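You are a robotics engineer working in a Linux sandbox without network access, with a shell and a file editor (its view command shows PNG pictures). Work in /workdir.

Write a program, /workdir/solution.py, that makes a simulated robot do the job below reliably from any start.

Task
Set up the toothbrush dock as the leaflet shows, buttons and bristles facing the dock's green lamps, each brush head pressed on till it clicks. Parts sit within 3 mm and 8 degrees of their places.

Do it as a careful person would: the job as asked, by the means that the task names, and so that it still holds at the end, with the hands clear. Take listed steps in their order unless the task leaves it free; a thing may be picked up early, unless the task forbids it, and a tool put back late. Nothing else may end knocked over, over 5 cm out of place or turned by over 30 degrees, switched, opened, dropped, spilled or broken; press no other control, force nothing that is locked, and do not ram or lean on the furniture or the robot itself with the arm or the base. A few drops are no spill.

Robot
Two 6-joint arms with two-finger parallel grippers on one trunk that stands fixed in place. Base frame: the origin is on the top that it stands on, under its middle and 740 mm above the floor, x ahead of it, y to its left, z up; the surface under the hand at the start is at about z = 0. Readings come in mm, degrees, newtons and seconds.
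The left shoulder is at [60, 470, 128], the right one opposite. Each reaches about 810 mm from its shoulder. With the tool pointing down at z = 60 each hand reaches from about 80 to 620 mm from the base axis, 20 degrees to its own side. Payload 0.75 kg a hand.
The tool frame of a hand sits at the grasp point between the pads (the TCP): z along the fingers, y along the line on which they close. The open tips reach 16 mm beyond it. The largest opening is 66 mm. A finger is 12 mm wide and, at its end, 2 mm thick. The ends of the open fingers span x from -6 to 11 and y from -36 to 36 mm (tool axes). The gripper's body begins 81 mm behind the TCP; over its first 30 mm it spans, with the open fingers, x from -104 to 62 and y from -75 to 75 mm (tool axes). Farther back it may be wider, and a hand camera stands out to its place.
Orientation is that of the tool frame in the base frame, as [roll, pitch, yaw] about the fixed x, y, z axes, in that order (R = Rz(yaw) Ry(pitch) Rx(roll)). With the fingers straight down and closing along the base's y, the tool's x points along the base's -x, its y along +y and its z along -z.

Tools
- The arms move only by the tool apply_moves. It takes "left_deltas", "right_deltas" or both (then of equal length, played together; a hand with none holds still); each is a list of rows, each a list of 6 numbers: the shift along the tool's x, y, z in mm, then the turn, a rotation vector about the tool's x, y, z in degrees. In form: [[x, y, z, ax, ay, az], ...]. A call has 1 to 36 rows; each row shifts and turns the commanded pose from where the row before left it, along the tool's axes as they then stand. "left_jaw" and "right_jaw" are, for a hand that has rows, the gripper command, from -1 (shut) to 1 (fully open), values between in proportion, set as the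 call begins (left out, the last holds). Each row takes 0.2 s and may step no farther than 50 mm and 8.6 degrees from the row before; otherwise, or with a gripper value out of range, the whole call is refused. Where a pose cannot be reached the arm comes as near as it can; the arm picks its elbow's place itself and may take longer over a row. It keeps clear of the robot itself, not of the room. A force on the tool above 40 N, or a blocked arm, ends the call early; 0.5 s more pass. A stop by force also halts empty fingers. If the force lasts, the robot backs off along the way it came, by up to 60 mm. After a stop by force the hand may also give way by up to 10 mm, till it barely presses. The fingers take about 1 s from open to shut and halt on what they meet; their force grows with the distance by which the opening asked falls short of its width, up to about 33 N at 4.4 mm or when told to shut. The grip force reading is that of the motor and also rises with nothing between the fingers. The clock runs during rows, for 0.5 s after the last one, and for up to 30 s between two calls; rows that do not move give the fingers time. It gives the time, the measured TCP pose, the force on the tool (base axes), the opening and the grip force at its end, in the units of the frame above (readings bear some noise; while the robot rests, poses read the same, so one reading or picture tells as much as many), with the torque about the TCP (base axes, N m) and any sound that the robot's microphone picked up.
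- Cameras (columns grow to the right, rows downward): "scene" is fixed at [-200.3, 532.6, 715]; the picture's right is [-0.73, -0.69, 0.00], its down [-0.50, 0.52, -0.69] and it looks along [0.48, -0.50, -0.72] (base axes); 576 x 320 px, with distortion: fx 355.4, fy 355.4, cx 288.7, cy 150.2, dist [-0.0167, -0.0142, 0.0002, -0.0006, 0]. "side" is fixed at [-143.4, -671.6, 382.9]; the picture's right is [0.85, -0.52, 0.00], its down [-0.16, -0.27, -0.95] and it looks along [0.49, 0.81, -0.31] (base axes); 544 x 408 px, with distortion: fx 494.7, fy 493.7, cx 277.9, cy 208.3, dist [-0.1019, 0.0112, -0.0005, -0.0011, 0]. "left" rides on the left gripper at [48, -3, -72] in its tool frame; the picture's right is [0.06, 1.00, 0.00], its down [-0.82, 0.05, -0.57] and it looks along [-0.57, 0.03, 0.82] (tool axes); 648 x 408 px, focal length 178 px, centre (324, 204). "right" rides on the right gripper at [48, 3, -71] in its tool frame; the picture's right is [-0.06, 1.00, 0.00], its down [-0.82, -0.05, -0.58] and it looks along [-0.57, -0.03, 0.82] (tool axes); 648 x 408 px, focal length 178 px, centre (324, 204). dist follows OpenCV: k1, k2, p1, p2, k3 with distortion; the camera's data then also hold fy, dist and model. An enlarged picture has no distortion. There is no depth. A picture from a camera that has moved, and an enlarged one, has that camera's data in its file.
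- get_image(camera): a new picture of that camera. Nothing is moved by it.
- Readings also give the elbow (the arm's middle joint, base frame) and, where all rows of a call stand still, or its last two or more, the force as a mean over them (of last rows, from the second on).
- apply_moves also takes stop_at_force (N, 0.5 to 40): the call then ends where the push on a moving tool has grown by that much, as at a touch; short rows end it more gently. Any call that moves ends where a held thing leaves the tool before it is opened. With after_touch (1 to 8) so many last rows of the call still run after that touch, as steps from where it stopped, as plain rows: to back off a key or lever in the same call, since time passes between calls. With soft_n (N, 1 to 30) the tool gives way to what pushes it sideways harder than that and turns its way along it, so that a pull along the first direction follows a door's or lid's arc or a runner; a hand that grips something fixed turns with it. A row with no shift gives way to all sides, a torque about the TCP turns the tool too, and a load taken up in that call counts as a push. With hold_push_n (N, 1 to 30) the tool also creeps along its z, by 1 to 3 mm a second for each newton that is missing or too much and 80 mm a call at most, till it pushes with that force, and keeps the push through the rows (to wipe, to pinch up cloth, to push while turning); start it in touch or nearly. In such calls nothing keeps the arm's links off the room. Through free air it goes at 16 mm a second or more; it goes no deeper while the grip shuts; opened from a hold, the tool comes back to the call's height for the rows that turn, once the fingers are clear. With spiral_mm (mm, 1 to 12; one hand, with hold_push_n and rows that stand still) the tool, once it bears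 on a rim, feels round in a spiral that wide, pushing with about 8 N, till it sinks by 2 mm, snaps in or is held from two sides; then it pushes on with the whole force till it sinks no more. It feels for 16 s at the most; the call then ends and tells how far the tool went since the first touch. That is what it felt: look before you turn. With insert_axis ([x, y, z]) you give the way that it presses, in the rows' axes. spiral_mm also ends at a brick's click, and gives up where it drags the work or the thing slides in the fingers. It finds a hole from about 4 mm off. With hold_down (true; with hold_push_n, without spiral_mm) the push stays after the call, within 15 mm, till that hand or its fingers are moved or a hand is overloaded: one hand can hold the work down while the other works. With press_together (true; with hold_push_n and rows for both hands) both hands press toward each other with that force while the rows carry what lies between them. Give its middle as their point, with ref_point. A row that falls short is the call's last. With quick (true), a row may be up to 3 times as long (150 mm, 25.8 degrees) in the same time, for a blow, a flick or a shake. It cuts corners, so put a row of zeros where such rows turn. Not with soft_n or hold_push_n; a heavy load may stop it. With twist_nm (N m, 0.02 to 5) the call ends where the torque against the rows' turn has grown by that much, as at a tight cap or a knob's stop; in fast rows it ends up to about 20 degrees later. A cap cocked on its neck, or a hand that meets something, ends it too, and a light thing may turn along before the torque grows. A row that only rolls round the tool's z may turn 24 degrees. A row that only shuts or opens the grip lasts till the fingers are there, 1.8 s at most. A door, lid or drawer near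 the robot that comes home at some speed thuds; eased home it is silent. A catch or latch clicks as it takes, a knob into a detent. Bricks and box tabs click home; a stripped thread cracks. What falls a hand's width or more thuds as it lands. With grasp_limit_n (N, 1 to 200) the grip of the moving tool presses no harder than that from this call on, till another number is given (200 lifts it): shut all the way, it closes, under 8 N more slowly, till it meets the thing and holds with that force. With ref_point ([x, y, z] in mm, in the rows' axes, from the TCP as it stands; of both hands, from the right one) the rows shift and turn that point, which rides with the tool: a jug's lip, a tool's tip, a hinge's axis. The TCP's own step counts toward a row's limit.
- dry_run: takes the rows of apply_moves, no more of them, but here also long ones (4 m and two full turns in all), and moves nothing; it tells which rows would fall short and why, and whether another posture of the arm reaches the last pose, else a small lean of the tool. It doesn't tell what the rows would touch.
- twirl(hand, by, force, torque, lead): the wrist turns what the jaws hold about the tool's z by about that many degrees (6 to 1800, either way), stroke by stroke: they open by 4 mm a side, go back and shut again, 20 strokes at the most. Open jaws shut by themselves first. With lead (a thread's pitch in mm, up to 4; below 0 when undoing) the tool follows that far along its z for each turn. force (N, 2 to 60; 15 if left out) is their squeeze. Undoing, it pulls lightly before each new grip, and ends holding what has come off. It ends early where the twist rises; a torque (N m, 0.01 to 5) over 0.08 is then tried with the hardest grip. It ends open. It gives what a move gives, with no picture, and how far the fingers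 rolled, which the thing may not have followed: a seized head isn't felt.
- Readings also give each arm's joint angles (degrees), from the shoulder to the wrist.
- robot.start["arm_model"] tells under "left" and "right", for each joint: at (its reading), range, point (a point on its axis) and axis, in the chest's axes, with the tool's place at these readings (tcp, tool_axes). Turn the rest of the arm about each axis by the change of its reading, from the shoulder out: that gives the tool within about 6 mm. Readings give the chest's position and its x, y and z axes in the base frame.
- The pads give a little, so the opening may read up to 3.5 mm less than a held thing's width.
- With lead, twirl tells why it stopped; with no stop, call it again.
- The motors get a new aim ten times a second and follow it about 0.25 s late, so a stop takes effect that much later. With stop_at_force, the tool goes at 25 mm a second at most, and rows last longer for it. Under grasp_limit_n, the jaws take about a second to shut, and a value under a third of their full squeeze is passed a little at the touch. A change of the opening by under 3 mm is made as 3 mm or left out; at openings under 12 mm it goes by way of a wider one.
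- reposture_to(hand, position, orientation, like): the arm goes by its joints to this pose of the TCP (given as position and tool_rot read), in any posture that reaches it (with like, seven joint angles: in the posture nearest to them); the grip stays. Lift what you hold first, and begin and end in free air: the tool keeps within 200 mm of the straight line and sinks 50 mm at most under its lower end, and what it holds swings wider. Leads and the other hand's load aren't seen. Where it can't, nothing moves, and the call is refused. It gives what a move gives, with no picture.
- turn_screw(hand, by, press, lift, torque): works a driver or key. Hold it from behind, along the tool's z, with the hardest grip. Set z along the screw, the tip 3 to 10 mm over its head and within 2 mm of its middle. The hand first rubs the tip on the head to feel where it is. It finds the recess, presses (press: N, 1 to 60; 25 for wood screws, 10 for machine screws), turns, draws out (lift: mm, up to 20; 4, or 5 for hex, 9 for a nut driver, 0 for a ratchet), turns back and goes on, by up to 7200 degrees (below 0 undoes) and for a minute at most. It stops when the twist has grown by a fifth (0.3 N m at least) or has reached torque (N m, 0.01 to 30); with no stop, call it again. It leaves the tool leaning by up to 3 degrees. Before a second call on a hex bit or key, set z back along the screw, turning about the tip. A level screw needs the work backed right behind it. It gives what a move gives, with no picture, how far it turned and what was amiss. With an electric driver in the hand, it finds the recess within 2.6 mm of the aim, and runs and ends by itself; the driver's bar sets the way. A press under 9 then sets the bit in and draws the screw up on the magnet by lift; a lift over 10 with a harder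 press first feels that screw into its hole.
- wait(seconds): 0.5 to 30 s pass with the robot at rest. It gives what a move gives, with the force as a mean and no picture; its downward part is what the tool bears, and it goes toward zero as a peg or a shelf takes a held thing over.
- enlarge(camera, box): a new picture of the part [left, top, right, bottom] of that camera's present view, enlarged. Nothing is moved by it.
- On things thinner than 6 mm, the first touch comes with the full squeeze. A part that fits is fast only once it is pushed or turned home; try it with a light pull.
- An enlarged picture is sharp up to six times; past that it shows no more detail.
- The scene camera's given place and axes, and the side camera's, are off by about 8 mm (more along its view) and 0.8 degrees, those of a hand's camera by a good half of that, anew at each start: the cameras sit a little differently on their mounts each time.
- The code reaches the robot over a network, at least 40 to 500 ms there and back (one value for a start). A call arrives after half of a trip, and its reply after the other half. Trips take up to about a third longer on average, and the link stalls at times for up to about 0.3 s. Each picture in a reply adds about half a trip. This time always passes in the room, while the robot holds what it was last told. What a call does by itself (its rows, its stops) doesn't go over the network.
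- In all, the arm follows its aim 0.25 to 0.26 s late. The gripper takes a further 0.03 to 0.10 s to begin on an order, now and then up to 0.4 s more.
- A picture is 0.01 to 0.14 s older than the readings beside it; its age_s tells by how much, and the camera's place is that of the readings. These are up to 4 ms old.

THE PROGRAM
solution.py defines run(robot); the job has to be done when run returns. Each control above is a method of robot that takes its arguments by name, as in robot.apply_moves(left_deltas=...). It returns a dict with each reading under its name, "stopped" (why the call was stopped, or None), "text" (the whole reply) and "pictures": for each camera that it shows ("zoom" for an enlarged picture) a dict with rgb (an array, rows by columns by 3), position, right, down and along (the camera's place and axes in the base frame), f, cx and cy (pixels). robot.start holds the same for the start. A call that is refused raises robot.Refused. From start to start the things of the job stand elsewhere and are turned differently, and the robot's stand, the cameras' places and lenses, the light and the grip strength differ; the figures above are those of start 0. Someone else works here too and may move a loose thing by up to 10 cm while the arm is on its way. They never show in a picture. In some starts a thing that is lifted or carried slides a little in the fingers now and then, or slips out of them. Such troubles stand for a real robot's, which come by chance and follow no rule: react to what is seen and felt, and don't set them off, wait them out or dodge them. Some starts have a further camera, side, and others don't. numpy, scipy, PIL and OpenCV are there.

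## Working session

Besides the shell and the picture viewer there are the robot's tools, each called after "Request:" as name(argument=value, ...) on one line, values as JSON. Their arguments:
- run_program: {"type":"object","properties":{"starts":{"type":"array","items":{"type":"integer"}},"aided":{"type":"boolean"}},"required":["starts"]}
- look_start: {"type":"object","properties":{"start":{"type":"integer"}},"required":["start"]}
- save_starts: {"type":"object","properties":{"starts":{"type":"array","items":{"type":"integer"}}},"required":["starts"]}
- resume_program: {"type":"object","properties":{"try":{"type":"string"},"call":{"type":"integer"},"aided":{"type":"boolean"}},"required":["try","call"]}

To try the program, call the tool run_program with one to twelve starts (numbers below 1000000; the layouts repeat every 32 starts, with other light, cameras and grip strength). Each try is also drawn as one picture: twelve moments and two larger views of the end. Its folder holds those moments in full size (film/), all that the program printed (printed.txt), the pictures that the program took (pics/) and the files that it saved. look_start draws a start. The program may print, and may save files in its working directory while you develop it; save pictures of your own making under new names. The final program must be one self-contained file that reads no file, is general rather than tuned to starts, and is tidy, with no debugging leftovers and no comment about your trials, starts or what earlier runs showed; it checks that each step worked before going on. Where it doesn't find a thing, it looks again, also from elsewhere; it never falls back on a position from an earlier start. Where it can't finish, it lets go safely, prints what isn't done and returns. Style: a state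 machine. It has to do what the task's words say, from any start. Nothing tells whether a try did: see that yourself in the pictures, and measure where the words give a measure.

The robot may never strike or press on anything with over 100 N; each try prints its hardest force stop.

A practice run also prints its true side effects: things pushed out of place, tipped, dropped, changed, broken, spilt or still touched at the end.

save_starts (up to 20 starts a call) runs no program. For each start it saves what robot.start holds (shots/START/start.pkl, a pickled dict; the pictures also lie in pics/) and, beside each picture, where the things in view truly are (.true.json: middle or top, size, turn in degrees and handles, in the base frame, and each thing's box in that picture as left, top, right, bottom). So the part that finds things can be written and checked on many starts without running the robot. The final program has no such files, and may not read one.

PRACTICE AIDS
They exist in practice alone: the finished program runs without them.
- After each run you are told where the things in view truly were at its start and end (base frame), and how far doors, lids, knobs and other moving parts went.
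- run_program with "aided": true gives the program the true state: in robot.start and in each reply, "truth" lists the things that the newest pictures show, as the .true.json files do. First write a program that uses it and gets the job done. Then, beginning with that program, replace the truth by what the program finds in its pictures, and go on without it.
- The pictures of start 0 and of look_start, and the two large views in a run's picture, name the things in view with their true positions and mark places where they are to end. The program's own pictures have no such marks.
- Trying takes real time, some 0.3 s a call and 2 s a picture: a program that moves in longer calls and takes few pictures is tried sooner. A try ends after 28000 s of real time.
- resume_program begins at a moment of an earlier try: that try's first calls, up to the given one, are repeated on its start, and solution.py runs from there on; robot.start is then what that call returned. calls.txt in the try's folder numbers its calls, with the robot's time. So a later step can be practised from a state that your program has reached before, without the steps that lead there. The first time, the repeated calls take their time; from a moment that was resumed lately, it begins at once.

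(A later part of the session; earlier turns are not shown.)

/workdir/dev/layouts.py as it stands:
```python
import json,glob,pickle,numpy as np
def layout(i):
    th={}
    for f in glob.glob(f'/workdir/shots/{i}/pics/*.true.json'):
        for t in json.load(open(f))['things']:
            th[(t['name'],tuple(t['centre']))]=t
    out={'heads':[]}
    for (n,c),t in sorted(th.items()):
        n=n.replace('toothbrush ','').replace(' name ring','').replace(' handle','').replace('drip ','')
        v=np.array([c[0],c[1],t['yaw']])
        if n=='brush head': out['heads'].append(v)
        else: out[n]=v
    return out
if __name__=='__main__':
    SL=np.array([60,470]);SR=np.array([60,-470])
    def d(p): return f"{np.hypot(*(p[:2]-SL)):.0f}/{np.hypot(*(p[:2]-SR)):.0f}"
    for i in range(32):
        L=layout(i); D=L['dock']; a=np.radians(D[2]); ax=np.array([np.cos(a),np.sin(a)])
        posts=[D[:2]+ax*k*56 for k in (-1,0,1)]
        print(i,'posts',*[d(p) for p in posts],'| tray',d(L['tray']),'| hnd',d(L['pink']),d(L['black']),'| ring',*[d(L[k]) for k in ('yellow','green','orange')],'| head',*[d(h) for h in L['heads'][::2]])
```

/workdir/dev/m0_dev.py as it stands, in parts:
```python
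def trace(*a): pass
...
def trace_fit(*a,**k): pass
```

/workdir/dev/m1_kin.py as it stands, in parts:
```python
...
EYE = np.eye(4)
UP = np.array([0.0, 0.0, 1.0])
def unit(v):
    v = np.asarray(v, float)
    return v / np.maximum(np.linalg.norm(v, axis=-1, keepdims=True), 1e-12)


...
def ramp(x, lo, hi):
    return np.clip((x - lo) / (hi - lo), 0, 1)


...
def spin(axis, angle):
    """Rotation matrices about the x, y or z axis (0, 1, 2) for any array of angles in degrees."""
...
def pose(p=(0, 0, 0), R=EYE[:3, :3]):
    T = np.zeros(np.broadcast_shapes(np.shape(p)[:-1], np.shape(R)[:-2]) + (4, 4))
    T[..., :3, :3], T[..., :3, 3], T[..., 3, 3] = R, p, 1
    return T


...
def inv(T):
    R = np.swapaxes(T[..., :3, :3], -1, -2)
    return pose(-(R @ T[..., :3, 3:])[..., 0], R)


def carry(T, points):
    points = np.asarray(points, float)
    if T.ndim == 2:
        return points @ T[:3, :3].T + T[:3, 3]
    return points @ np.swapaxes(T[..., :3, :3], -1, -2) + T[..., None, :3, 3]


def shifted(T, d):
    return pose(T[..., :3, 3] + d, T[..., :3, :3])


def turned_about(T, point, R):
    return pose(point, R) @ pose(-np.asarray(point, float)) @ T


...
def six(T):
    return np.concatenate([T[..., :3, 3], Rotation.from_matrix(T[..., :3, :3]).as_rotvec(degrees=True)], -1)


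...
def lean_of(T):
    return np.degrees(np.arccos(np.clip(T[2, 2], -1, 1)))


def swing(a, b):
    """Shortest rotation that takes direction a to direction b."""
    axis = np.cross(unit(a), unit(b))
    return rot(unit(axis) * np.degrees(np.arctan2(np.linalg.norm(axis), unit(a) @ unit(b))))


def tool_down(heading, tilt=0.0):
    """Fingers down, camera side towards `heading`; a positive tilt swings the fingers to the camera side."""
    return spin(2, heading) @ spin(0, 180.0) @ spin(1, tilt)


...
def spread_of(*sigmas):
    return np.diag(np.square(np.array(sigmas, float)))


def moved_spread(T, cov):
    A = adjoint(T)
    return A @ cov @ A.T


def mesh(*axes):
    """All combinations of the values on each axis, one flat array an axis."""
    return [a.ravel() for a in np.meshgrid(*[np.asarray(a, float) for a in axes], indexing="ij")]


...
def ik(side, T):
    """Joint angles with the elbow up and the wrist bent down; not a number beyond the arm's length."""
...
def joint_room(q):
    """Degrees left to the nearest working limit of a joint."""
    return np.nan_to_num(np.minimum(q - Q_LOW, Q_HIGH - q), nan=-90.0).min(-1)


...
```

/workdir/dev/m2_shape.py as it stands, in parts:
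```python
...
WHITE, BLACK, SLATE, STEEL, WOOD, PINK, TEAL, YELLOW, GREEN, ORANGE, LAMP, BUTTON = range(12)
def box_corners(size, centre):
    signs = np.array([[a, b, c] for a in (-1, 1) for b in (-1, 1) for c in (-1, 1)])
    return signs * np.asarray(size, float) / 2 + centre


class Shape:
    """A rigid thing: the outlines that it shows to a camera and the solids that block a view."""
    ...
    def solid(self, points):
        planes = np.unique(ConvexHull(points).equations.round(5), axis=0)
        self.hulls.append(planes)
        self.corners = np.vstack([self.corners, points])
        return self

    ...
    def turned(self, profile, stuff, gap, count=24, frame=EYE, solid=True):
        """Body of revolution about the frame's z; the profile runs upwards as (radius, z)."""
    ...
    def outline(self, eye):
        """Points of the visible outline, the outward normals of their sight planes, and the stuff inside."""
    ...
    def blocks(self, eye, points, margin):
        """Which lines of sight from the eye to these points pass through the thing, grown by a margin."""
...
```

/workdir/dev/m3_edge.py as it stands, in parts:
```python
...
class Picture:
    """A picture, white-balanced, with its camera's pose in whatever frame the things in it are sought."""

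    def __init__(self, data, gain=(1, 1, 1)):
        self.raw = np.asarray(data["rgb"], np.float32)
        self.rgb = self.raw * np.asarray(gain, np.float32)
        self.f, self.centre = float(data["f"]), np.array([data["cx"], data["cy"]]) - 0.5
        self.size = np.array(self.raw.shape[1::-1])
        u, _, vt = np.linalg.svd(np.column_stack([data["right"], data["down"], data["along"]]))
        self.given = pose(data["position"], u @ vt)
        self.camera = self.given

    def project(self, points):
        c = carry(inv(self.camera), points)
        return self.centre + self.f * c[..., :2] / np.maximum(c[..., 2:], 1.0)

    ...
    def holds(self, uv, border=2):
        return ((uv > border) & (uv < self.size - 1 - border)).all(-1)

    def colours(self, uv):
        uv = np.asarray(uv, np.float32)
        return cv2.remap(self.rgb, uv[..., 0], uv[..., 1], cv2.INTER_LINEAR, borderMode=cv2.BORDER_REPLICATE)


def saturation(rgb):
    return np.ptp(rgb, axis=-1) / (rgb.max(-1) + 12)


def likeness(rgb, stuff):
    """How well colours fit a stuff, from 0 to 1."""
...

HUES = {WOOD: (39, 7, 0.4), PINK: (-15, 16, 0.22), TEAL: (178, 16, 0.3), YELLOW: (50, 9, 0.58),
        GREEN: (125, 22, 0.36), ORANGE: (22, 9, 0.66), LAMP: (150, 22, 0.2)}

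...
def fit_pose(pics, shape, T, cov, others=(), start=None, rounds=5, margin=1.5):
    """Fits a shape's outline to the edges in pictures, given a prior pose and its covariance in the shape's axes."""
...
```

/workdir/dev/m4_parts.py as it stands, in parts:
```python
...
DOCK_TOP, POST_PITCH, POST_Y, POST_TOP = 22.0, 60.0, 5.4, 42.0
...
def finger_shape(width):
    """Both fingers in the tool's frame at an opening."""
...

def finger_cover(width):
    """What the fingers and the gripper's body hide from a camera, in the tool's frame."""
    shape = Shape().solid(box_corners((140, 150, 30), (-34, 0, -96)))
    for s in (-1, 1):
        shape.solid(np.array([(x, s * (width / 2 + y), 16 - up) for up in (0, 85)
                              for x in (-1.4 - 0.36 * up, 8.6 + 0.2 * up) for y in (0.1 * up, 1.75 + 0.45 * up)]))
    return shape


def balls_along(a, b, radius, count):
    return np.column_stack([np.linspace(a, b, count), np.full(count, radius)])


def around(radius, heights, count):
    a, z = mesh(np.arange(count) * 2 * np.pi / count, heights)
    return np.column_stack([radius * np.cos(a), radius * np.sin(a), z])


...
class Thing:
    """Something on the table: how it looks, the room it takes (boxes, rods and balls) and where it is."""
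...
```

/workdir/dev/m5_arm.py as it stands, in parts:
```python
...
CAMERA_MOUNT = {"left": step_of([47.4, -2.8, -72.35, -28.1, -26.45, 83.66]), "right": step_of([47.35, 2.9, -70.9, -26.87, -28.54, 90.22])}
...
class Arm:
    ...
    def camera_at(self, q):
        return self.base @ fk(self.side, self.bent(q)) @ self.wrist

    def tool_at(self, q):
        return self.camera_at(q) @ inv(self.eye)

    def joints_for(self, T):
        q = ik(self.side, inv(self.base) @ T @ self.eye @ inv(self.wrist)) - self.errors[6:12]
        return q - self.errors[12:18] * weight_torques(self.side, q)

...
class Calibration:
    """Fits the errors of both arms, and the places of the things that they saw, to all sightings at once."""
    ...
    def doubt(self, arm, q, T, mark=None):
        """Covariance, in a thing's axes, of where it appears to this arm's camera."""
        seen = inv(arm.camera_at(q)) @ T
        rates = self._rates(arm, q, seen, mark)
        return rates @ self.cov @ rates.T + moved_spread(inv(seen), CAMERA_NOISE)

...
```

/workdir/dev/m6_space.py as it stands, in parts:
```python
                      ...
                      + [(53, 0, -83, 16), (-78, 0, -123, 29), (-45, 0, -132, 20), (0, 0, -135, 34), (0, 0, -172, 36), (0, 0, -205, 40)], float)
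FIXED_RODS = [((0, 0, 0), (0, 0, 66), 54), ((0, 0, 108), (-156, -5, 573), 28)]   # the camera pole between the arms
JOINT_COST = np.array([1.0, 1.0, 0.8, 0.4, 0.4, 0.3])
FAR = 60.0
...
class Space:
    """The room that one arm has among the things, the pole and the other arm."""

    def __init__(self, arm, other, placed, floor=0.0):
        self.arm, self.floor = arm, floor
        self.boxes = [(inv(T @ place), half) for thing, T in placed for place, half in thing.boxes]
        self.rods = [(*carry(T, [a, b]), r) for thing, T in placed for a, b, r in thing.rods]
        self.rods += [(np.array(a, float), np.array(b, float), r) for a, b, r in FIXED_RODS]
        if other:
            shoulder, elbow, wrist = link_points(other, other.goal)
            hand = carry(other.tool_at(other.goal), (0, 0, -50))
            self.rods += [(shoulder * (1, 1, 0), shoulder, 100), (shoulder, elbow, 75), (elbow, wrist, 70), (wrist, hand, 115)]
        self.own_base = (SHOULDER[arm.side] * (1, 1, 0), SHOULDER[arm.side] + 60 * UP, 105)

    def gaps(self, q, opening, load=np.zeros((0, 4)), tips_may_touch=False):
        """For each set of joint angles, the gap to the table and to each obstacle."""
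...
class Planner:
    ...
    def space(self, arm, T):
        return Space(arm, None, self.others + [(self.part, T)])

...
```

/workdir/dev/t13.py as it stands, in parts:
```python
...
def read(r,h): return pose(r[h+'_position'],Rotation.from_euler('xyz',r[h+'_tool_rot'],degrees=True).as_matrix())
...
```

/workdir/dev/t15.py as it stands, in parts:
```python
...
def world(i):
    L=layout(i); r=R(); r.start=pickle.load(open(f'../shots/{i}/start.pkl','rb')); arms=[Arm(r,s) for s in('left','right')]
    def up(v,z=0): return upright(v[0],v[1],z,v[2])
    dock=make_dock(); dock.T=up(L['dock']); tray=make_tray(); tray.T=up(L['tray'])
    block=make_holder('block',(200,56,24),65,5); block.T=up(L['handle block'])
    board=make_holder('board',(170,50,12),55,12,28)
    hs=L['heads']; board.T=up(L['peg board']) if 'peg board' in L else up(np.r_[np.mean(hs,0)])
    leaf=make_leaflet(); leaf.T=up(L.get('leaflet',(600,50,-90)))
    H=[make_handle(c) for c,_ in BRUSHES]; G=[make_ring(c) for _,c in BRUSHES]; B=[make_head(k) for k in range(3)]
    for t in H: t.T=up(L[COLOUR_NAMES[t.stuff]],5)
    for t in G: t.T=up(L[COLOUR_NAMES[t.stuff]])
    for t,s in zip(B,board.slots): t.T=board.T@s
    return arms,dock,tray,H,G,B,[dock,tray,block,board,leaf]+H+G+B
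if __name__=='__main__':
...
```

```bash
cd /workdir/dev; python3 - <<'E'
s=open('m4_parts.py').read()
s=s.rstrip()+'''


def make_pole():
    """The pole between the arms, which is part of the robot."""
    foot, knee = np.array([0.0, 0, 108]), np.array([-156.0, -5, 573])
    shape = Shape().turned([(52, 0), (52, 112)], BLACK, 200, 4).turned([(25, 0), (25, 490)], BLACK, 900, 4, pose(foot, swing(UP, knee - foot)))
    pole = Thing("pole", "pole", shape, BLACK, (330, 104, 580), (None, None), [], [((0, 0, 0), (0, 0, 66), 54), (foot, knee, 28)])
    pole.T = EYE
    return pole


'''
open('m4_parts.py','w').write(s)
s=open('m6_space.py').read()
s=s.replace('''FIXED_RODS = [((0, 0, 0), (0, 0, 66), 54), ((0, 0, 108), (-156, -5, 573), 28)]   # the camera pole between the arms
''','').replace('''        self.rods += [(np.array(a, float), np.array(b, float), r) for a, b, r in FIXED_RODS]
''','').replace("among the things, the pole and the other arm","among the things and the other arm")
open('m6_space.py','w').write(s)
s=open('t15.py').read().replace("[dock,tray,block,board,leaf]","[dock,tray,block,board,leaf,make_pole()]"); open('t15.py','w').write(s)
E
cat > m7_eyes.py <<'E'
from m6_space import *  # BUILD-DROP
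# ---------------------------------------------------------------- finding and measuring things

TABLE_COLOUR = np.array([82.4, 63.2, 50.7])   # as it looks where white is neutral
TABLE_AREA = ((-210, 660), (-500, 620))
CLEAR_ROWS = 150                              # the fingers hide what lies below this row of a hand's picture
PANEL = np.array([(x, -14.6, z) for x in (-3.5, 3.5) for z in (56, 66, 76, 86, 109)], float)
LAMPS = np.array([(k * POST_PITCH + x, -31, DOCK_TOP) for k in (-1, 0, 1) for x in (-4, 0, 4)], float)
LEAST_SHARE = {"dock": 0.6, "tray": 0.55, "holder": 0.45, "leaflet": 0.3, "handle": 0.5, "ring": 0.6, "head": 0.5}


def table_gain(pic):
    """The gain that gives the table its usual colour, or None if too little of it shows."""
    x, y = mesh(np.arange(-60, 560, 8), np.arange(-420, 460, 8))
    uv = pic.project(np.column_stack([x, y, 0 * x]))
    uv = uv[pic.holds(uv)].astype(int)
    r, g, b = pic.raw[uv[:, 1], uv[:, 0]].T
    brown = (r > 1.12 * g) & (r > 1.3 * b) & (r > 30)
    return TABLE_COLOUR / np.median([r[brown], g[brown], b[brown]], 1) if brown.sum() > 150 else None


def silhouette(pic, corners):
    """The pixels covered by the hull of some points."""
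    mask = np.zeros(pic.raw.shape[:2], np.uint8)
    local = carry(inv(pic.camera), corners)
    pairs = (local[:, None] + np.linspace(0, 1, 9)[:, None, None, None] * (local[None] - local[:, None])).reshape(-1, 3)
    ahead = local if local[:, 2].min() > 8 else pairs[pairs[:, 2] > 8]
    if len(ahead) > 2:
        uv = np.clip(pic.centre + pic.f * ahead[:, :2] / ahead[:, 2:], -5000, 5000)
        cv2.fillConvexPoly(mask, cv2.convexHull(uv.round().astype(np.int32)), 1)
    return mask > 0


def open_view(pic, things):
    """The pixels that show neither the fingers nor one of these things."""
    hidden = np.zeros(pic.raw.shape[:2], bool)
    if pic.arm:
        for side in (-1, 1):
            hidden |= silhouette(pic, carry(pic.arm.tool_at(pic.q), finger_hull(pic.opening, side)))
    for thing in things:
        hidden |= silhouette(pic, carry(thing.T, thing.shape.corners))
    return cv2.dilate(hidden.astype(np.uint8), np.ones((3, 3), np.uint8)) == 0


class Evidence:
    """Where in some pictures the colour of a thing shows."""

    def __init__(self, pics, thing, known):
        self.thing, self.maps = thing, []
        for pic in pics:
            like, seen = cv2.blur(search_likeness(pic.rgb, thing.stuff), (2, 2)), open_view(pic, known)
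            self.maps.append((pic, np.pad(like * seen, 1), np.pad(seen, 1)))

    def _sample(self, points):
        for pic, like, seen in self.maps:
            u, v = np.moveaxis(np.clip(pic.project(points) + 1.5, 0, pic.size + 1).astype(int), -1, 0)
            yield like[v, u], seen[v, u]

    def scores(self, poses):
        """Each picture's vote on each pose: up to 0.6 where colour fills the thing and ends with it, 0 where nothing shows."""
        inner = [(like - 0.4 * seen).mean(-1) for like, seen in self._sample(carry(poses, self.thing.inner))]
        outer = [like.mean(-1) for like, _ in self._sample(carry(poses, self.thing.outer))]
        return np.array(inner) - 0.6 * np.array(outer)

    def best(self, poses, count=3, apart=35.0):
        """The likeliest of these poses, well apart from each other, with their scores."""
        found = []
        if len(poses):
            scores = np.concatenate([self.scores(poses[k:k + 4000]).sum(0) for k in range(0, len(poses), 4000)])
            middles = carry(poses, self.thing.middle[None])[:, 0]
            while len(found) < count and scores.max() > 0.08:
                k = scores.argmax()
                found.append((float(scores[k]), poses[k]))
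                scores[np.linalg.norm(middles - middles[k], axis=1) < apart] = -1
        return found

    def spread_over(self, rest, area, step, yaws):
        """Poses all over an area, in one way of resting, where the thing's colour shows at all."""
        x, y = mesh(np.arange(*area[0], step), np.arange(*area[1], step))
        middle = carry(rest, self.thing.inner).mean(0)
        nearby = np.column_stack([x, y, 0 * x + middle[2]])[:, None] + around(0.3 * self.thing.size[1], [0], 4)
        shows = np.max([like.mean(-1) for like, _ in self._sample(nearby)], 0)
        rows = np.argsort(-shows)[:min((shows > 0.3).sum(), 60000 // len(yaws))]
        turns = pose(R=spin(2, np.asarray(yaws, float))) @ shifted(rest, middle * (-1, -1, 0))
        return shifted(turns[None], np.column_stack([x, y, 0 * x])[rows, None]).reshape(-1, 4, 4)


def search_likeness(rgb, stuff):
    """Likeness in a picture whose brightness is known from the table."""
    top = rgb.max(-1)
    brightness = {WHITE: ramp(top, 105, 140), WOOD: ramp(top, 90, 115), SLATE: ramp(top, 45, 65) * ramp(top, 175, 145), BLACK: ramp(top, 80, 55)}
    return (likeness(rgb, stuff) * brightness.get(stuff, 1.0)).astype(np.float32)


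def guesses(evidence, area=TABLE_AREA):
    """The likeliest poses of a thing, whether it is in its holder, stands on the table or has fallen over."""
    thing, all_round = evidence.thing, np.arange(0, 360, 10)
    if thing.kind == "leaflet":
        return evidence.best(evidence.spread_over(EYE, ((380, 800), (-400, 500)), 12, np.arange(-126, -52, 4)), apart=70)
    if thing.kind == "ring":
        return evidence.best(evidence.spread_over(EYE, area, 3, [0]))
    if thing.kind not in ("handle", "head"):
        return evidence.best(evidence.spread_over(EYE, area, 7, np.arange(0, 180, 6)))
    held = evidence.best(thing.holder.T @ np.array(thing.holder.slots)) if thing.holder.T is not None else []
    if held and held[0][0] > 0.25:
        return held
    lying = pose((0, 0, thing.size[0] / 2), spin(0, -90.0))
    loose = np.concatenate([evidence.spread_over(EYE, area, 4, [0]), evidence.spread_over(lying, area, 6, all_round)])
    return sorted(held + evidence.best(loose, 4), key=lambda guess: -guess[0])


def loose_spread(T, across, yaw, up=0.5, lean=0.3):
    """Covariance, in a thing's axes, of a doubt that is given along and about the table's axes, at the thing's origin."""
    return moved_spread(pose(R=T[:3, :3].T), spread_of(across, across, up, lean, lean, yaw))


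class Eyes:
    def __init__(self, robot, arms, things):
        self.robot, self.things = robot, things
        self.calibration = Calibration(arms)
        self.lens = {arm.side: Picture(robot.start["pictures"][arm.side]) for arm in arms}
        self.gain = {side: table_gain(lens) for side, lens in self.lens.items()}

    def known(self, but=None):
        return [thing for thing in self.things if thing.T is not None and thing is not but]

    def picture(self, arm, points=None, pad=6.0):
        """The whole view of a hand's camera, or the part of it that holds these points."""
        if points is None:
            data = self.robot.get_image(camera=arm.side)["pictures"][arm.side]
        else:
            lens = self.lens[arm.side]
            lens.camera = arm.camera_at(arm.q)
            uv = np.clip(lens.project(points), 0, lens.size)
            size = lens.size * np.clip(((np.ptp(uv, axis=0) + 2 * pad) / lens.size).max(), 1 / 6, 1)
            corner = np.clip((uv.min(0) + uv.max(0) - size) / 2, 0, lens.size - size)
            data = self.robot.enlarge(camera=arm.side, box=[float(v) for v in (*corner, *(corner + size))])["pictures"]["zoom"]
        pic = Picture(data)
        pic.arm, pic.opening, pic.q = arm, arm.opening, ik(arm.side, pic.given @ inv(CAMERA_MOUNT[arm.side]))
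        pic.camera = arm.camera_at(pic.q)
        gain = table_gain(pic) if points is None else None
        self.gain[arm.side] = self.gain[arm.side] if gain is None else gain
        if self.gain[arm.side] is not None:
            pic.rgb = pic.raw * self.gain[arm.side].astype(np.float32)
        if arm.load:
            arm.load.T = arm.tool_at(pic.q) @ arm.in_hand
        return pic

    def in_the_way(self, eye, thing, T):
        """The shapes and poses of things that may stand between an eye and this thing."""
        sight, found = carry(T, thing.middle) - eye, []
        for other in self.known(but=thing):
            offset = carry(other.T, other.middle) - eye
            gap = np.linalg.norm(offset - sight * np.clip(offset @ sight / (sight @ sight), 0, 1))
            if gap < (np.linalg.norm(other.size) + np.linalg.norm(thing.size)) / 2:
                found.append((other.shape, other.T))
        return found

    def fit(self, pics, thing, T, cov, starts=(EYE,)):
        """The best fit of a thing's outline from one or more starting turns; None if it is poor."""
        pic = pics[0]
        others = self.in_the_way(pic.camera[:3, 3], thing, T) + [(finger_cover(pic.opening), pic.arm.tool_at(pic.q))]
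        fits = [fit_pose(pics, thing.shape, T @ turn, moved_spread(inv(turn), cov), others) for turn in starts]
        fit = max(fits, key=lambda fit: fit.share - 0.1 * fit.miss)
        trace_fit(pics, thing, T, cov, others, fit, starts)  # DEV
        return fit if fit.share >= LEAST_SHARE[thing.kind] and fit.count >= 20 else None

    def measure(self, arm, thing, cov, focus=None):
        """Fits a thing that should be where it was last seen."""
        points = carry(thing.T, thing.shape.corners if focus is None else focus)
        pic = self.picture(arm, points)
        return self.fit([pic], thing, thing.T, cov + self.calibration.doubt(arm, pic.q, thing.T))

    def identify(self, arm, thing, T, cov, mark=None):
        """Fits a thing of which only the rough place is known, and finds out which way it faces."""
        cov = cov + self.calibration.doubt(arm, arm.q, T, mark)
        reach = 2.5 * np.sqrt(np.linalg.eigvalsh(cov[:3, :3]).max())
        pic = self.picture(arm, carry(T, box_corners(thing.size + reach, thing.middle)))
        if reach > 12 and thing.kind != "leaflet":
            T = self._centred(pic, thing, T, reach)
            cov = cov * min(1.0, (25 / reach) ** 2) + loose_spread(T, 2, 2 * (thing.kind != "ring"), min(reach / 3, 8), min(reach / 25, 1.5))
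        if thing.kind == "handle":
            fit = self.fit([pic], thing, T, cov, pose(R=spin(2, np.array([0.0, 180.0]))))
            turn = fit and self._panel_turn(pic, fit.T)
            if turn is None:
                return fit, pic, False
            return self.fit([pic], thing, fit.T @ turn, spread_of(1.5, 1.5, 1.5, 0.5, 0.5, 6)), pic, True
        turns = pose(R=spin(2, np.arange(0.0, 360, 45 if thing.kind == "head" else 360)))
        fit = self.fit([pic], thing, T, cov + spread_of(0, 0, 0, 0, 0, 14 * (thing.kind == "head")), turns)
        if fit and thing.kind == "dock":
            turns = fit.T @ pose(R=spin(2, np.array([0.0, 180.0])))
            lit = likeness(pic.colours(pic.project(carry(turns, LAMPS))), LAMP).mean(1)
            fit = self.fit([pic], thing, turns[lit.argmax()], moved_spread(inv(turns[lit.argmax()]) @ T, cov) / 4) if lit.max() > 0.2 else None
        return fit, pic, True

    def _centred(self, pic, thing, T, reach):
        """The pose near T at which the thing's colour best fills its outline."""
        yaws = (-12, -8, -4, 0, 4, 8, 12) if thing.kind != "ring" and (thing.size[0] > 100 or lean_of(T) > 40) else [0]
        x, y, yaw = mesh(*[np.linspace(-reach, reach, 21)] * 2, yaws)
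        middle = carry(T, thing.middle)
        poses = shifted(turned_about(T, middle, spin(2, yaw)), np.column_stack([x, y, 0 * x]))
        scores = Evidence([pic], thing, []).scores(poses)[0]
        good = scores > scores.max() - 0.02
        return shifted(turned_about(T, middle, spin(2, yaw[good].mean())), (x[good].mean(), y[good].mean(), 0))

    @staticmethod
    def _panel_turn(pic, T):
        """The turn of a handle that puts its white panel where white shows; None if the panel is out of sight."""
        turns = pose(R=spin(2, np.arange(0.0, 360, 4)))
        points = carry(T @ turns, PANEL)
        facing = -((T @ turns)[:, :3, 1] * unit(pic.camera[:3, 3] - points.mean(1))).sum(1)
        rgb = pic.colours(pic.project(points))
        white = (ramp(saturation(rgb), 0.2, 0.1) * ramp(rgb.min(-1), 60, 100)).mean(1) * ramp(facing, 0.12, 0.3)
        white = gaussian_filter1d(white, 2, mode="wrap")
        return turns[white.argmax()] if white.max() > 0.4 else None

    def find_fingers(self, arm, pics):
        """Sets where the camera sits on the hand from pictures of the fingers."""
        place, cov, found = EYE, spread_of(4.5, 3, 4.8, 0.3, 0.3, 0.3), False
        for pic in pics:
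            pic.camera = CAMERA_MOUNT[arm.side]
            fit = fit_pose([pic], finger_shape(pic.opening), place, cov, rounds=6)
            trace("fingers", arm.side, six(fit.T), fit.share)  # DEV
            if fit.share > 0.6:
                place, cov, found = fit.T, np.linalg.inv(np.linalg.inv(cov) + fit.info / 30), True
        arm.eye = inv(place) @ CAMERA_MOUNT[arm.side]
        return found

    def viewpoints(self, space, thing, T, facing=None, fresh=False):
        """Joint angles from which an arm sees the whole thing, the best first."""
        arm, lens, dice = space.arm, self.lens[space.arm.side], np.random.default_rng(len(self.calibration.sightings))
        middle, count = carry(T, thing.middle), 5000
        places = np.column_stack([middle[:2] + dice.normal(size=(count, 2)) * 170, dice.uniform(max(space.floor + 45, 120), 350, count)])
        turns = tool_down(dice.uniform(-180, 180, count), dice.uniform(-28, 32, count)) @ spin(0, dice.uniform(-12, 12, count))
        q = arm.joints_for(pose(places, turns))
        q = q[joint_room(q) > 5]
        cameras = arm.camera_at(q)
        local = carry(inv(cameras), carry(T, thing.inner if thing.kind == "leaflet" else box_corners(thing.size + 20, thing.middle)))
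        uv = lens.centre + lens.f * local[..., :2] / np.maximum(local[..., 2:], 1)
        outside = ((uv < (60, 8)) | (uv > (lens.size[0] - 60, CLEAR_ROWS))).any(-1).mean(-1)
        sight = cameras[:, :3, 3] - middle
        slope = unit(sight)[:, 2]
        cost = 12 * outside + np.linalg.norm(sight, axis=1) / 130 + 4 * ramp(slope, 0.75, 0.35) + np.linalg.norm((q - arm.goal) * JOINT_COST, axis=1) / 130
        if facing is not None:
            cost -= 5 * np.minimum(unit(sight) @ facing, 0.6)
        earlier = [seen[1] for seen in self.calibration.sightings if seen[0] is arm]
        if fresh and earlier:
            cost -= np.linalg.norm((q[:, None] - np.array(earlier)) * (1, 1, 1, 1.5, 1.5, 0.5), axis=2).min(1) / 25
        rows = np.argsort(cost)[:120]
        rows = rows[(outside[rows] < 0.55) & (space.gaps(q[rows], arm.opening, load_balls(arm)).min(1) > 22)][:25] if len(rows) else rows
        points = carry(T, thing.inner) + 2 * UP
        for row in rows:
            eye = cameras[row, :3, 3]
            hidden = np.zeros(len(points), bool)
            for shape, place in self.in_the_way(eye, thing, T):
                hidden |= shape.cover.blocks(carry(inv(place), eye), carry(inv(place), points), 0.0)
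            cost[row] += 6 * hidden.mean()
        return q[rows[np.argsort(cost[rows])]]


def load_balls(arm):
    """Balls that fill what the hand holds, in the tool's frame."""
    if not arm.load:
        return np.zeros((0, 4))
    return np.column_stack([carry(arm.in_hand, arm.load.balls[:, :3]), arm.load.balls[:, 3]])


E
python3 - <<'E'
s=open('/workdir/dev/m4_parts.py').read()
a=s.index('def finger_cover'); b=s.index('def balls_along')
s=s[:a]+'''def finger_hull(width, side):
    return np.array([(x, side * (width / 2 + y), 16 - up) for up in (0, 85)
                     for x in (-1.4 - 0.36 * up, 8.6 + 0.2 * up) for y in (0.1 * up, 1.75 + 0.45 * up)])


def finger_cover(width):
    """What the fingers hide from the hand's camera, in the tool's frame."""
    return Shape().solid(finger_hull(width, -1)).solid(finger_hull(width, 1))


'''+s[b:]
open('/workdir/dev/m4_parts.py','w').write(s)
s=open('/workdir/dev/m3_edge.py').read()
s=s.replace("        self.camera = self.given\n","        self.camera = self.given\n        self.arm, self.q, self.opening = None, None, None   # the arm that took it, as it then stood\n")
s=s.replace("def __init__(self, data, gain=(1, 1, 1)):\n        self.raw = np.asarray(data[\"rgb\"], np.float32)\n        self.rgb = self.raw * np.asarray(gain, np.float32)\n","def __init__(self, data):\n        self.rgb = self.raw = np.asarray(data[\"rgb\"], np.float32)\n")
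s=s.replace("WOOD: (39, 7, 0.4)","WOOD: (37, 5, 0.28)").replace("YELLOW: (50, 9, 0.58)","YELLOW: (48, 7, 0.56)").replace("ORANGE: (22, 9, 0.66)","ORANGE: (22, 7, 0.62)")
open('/workdir/dev/m3_edge.py','w').write(s)
E
```

```text
(no output)
```

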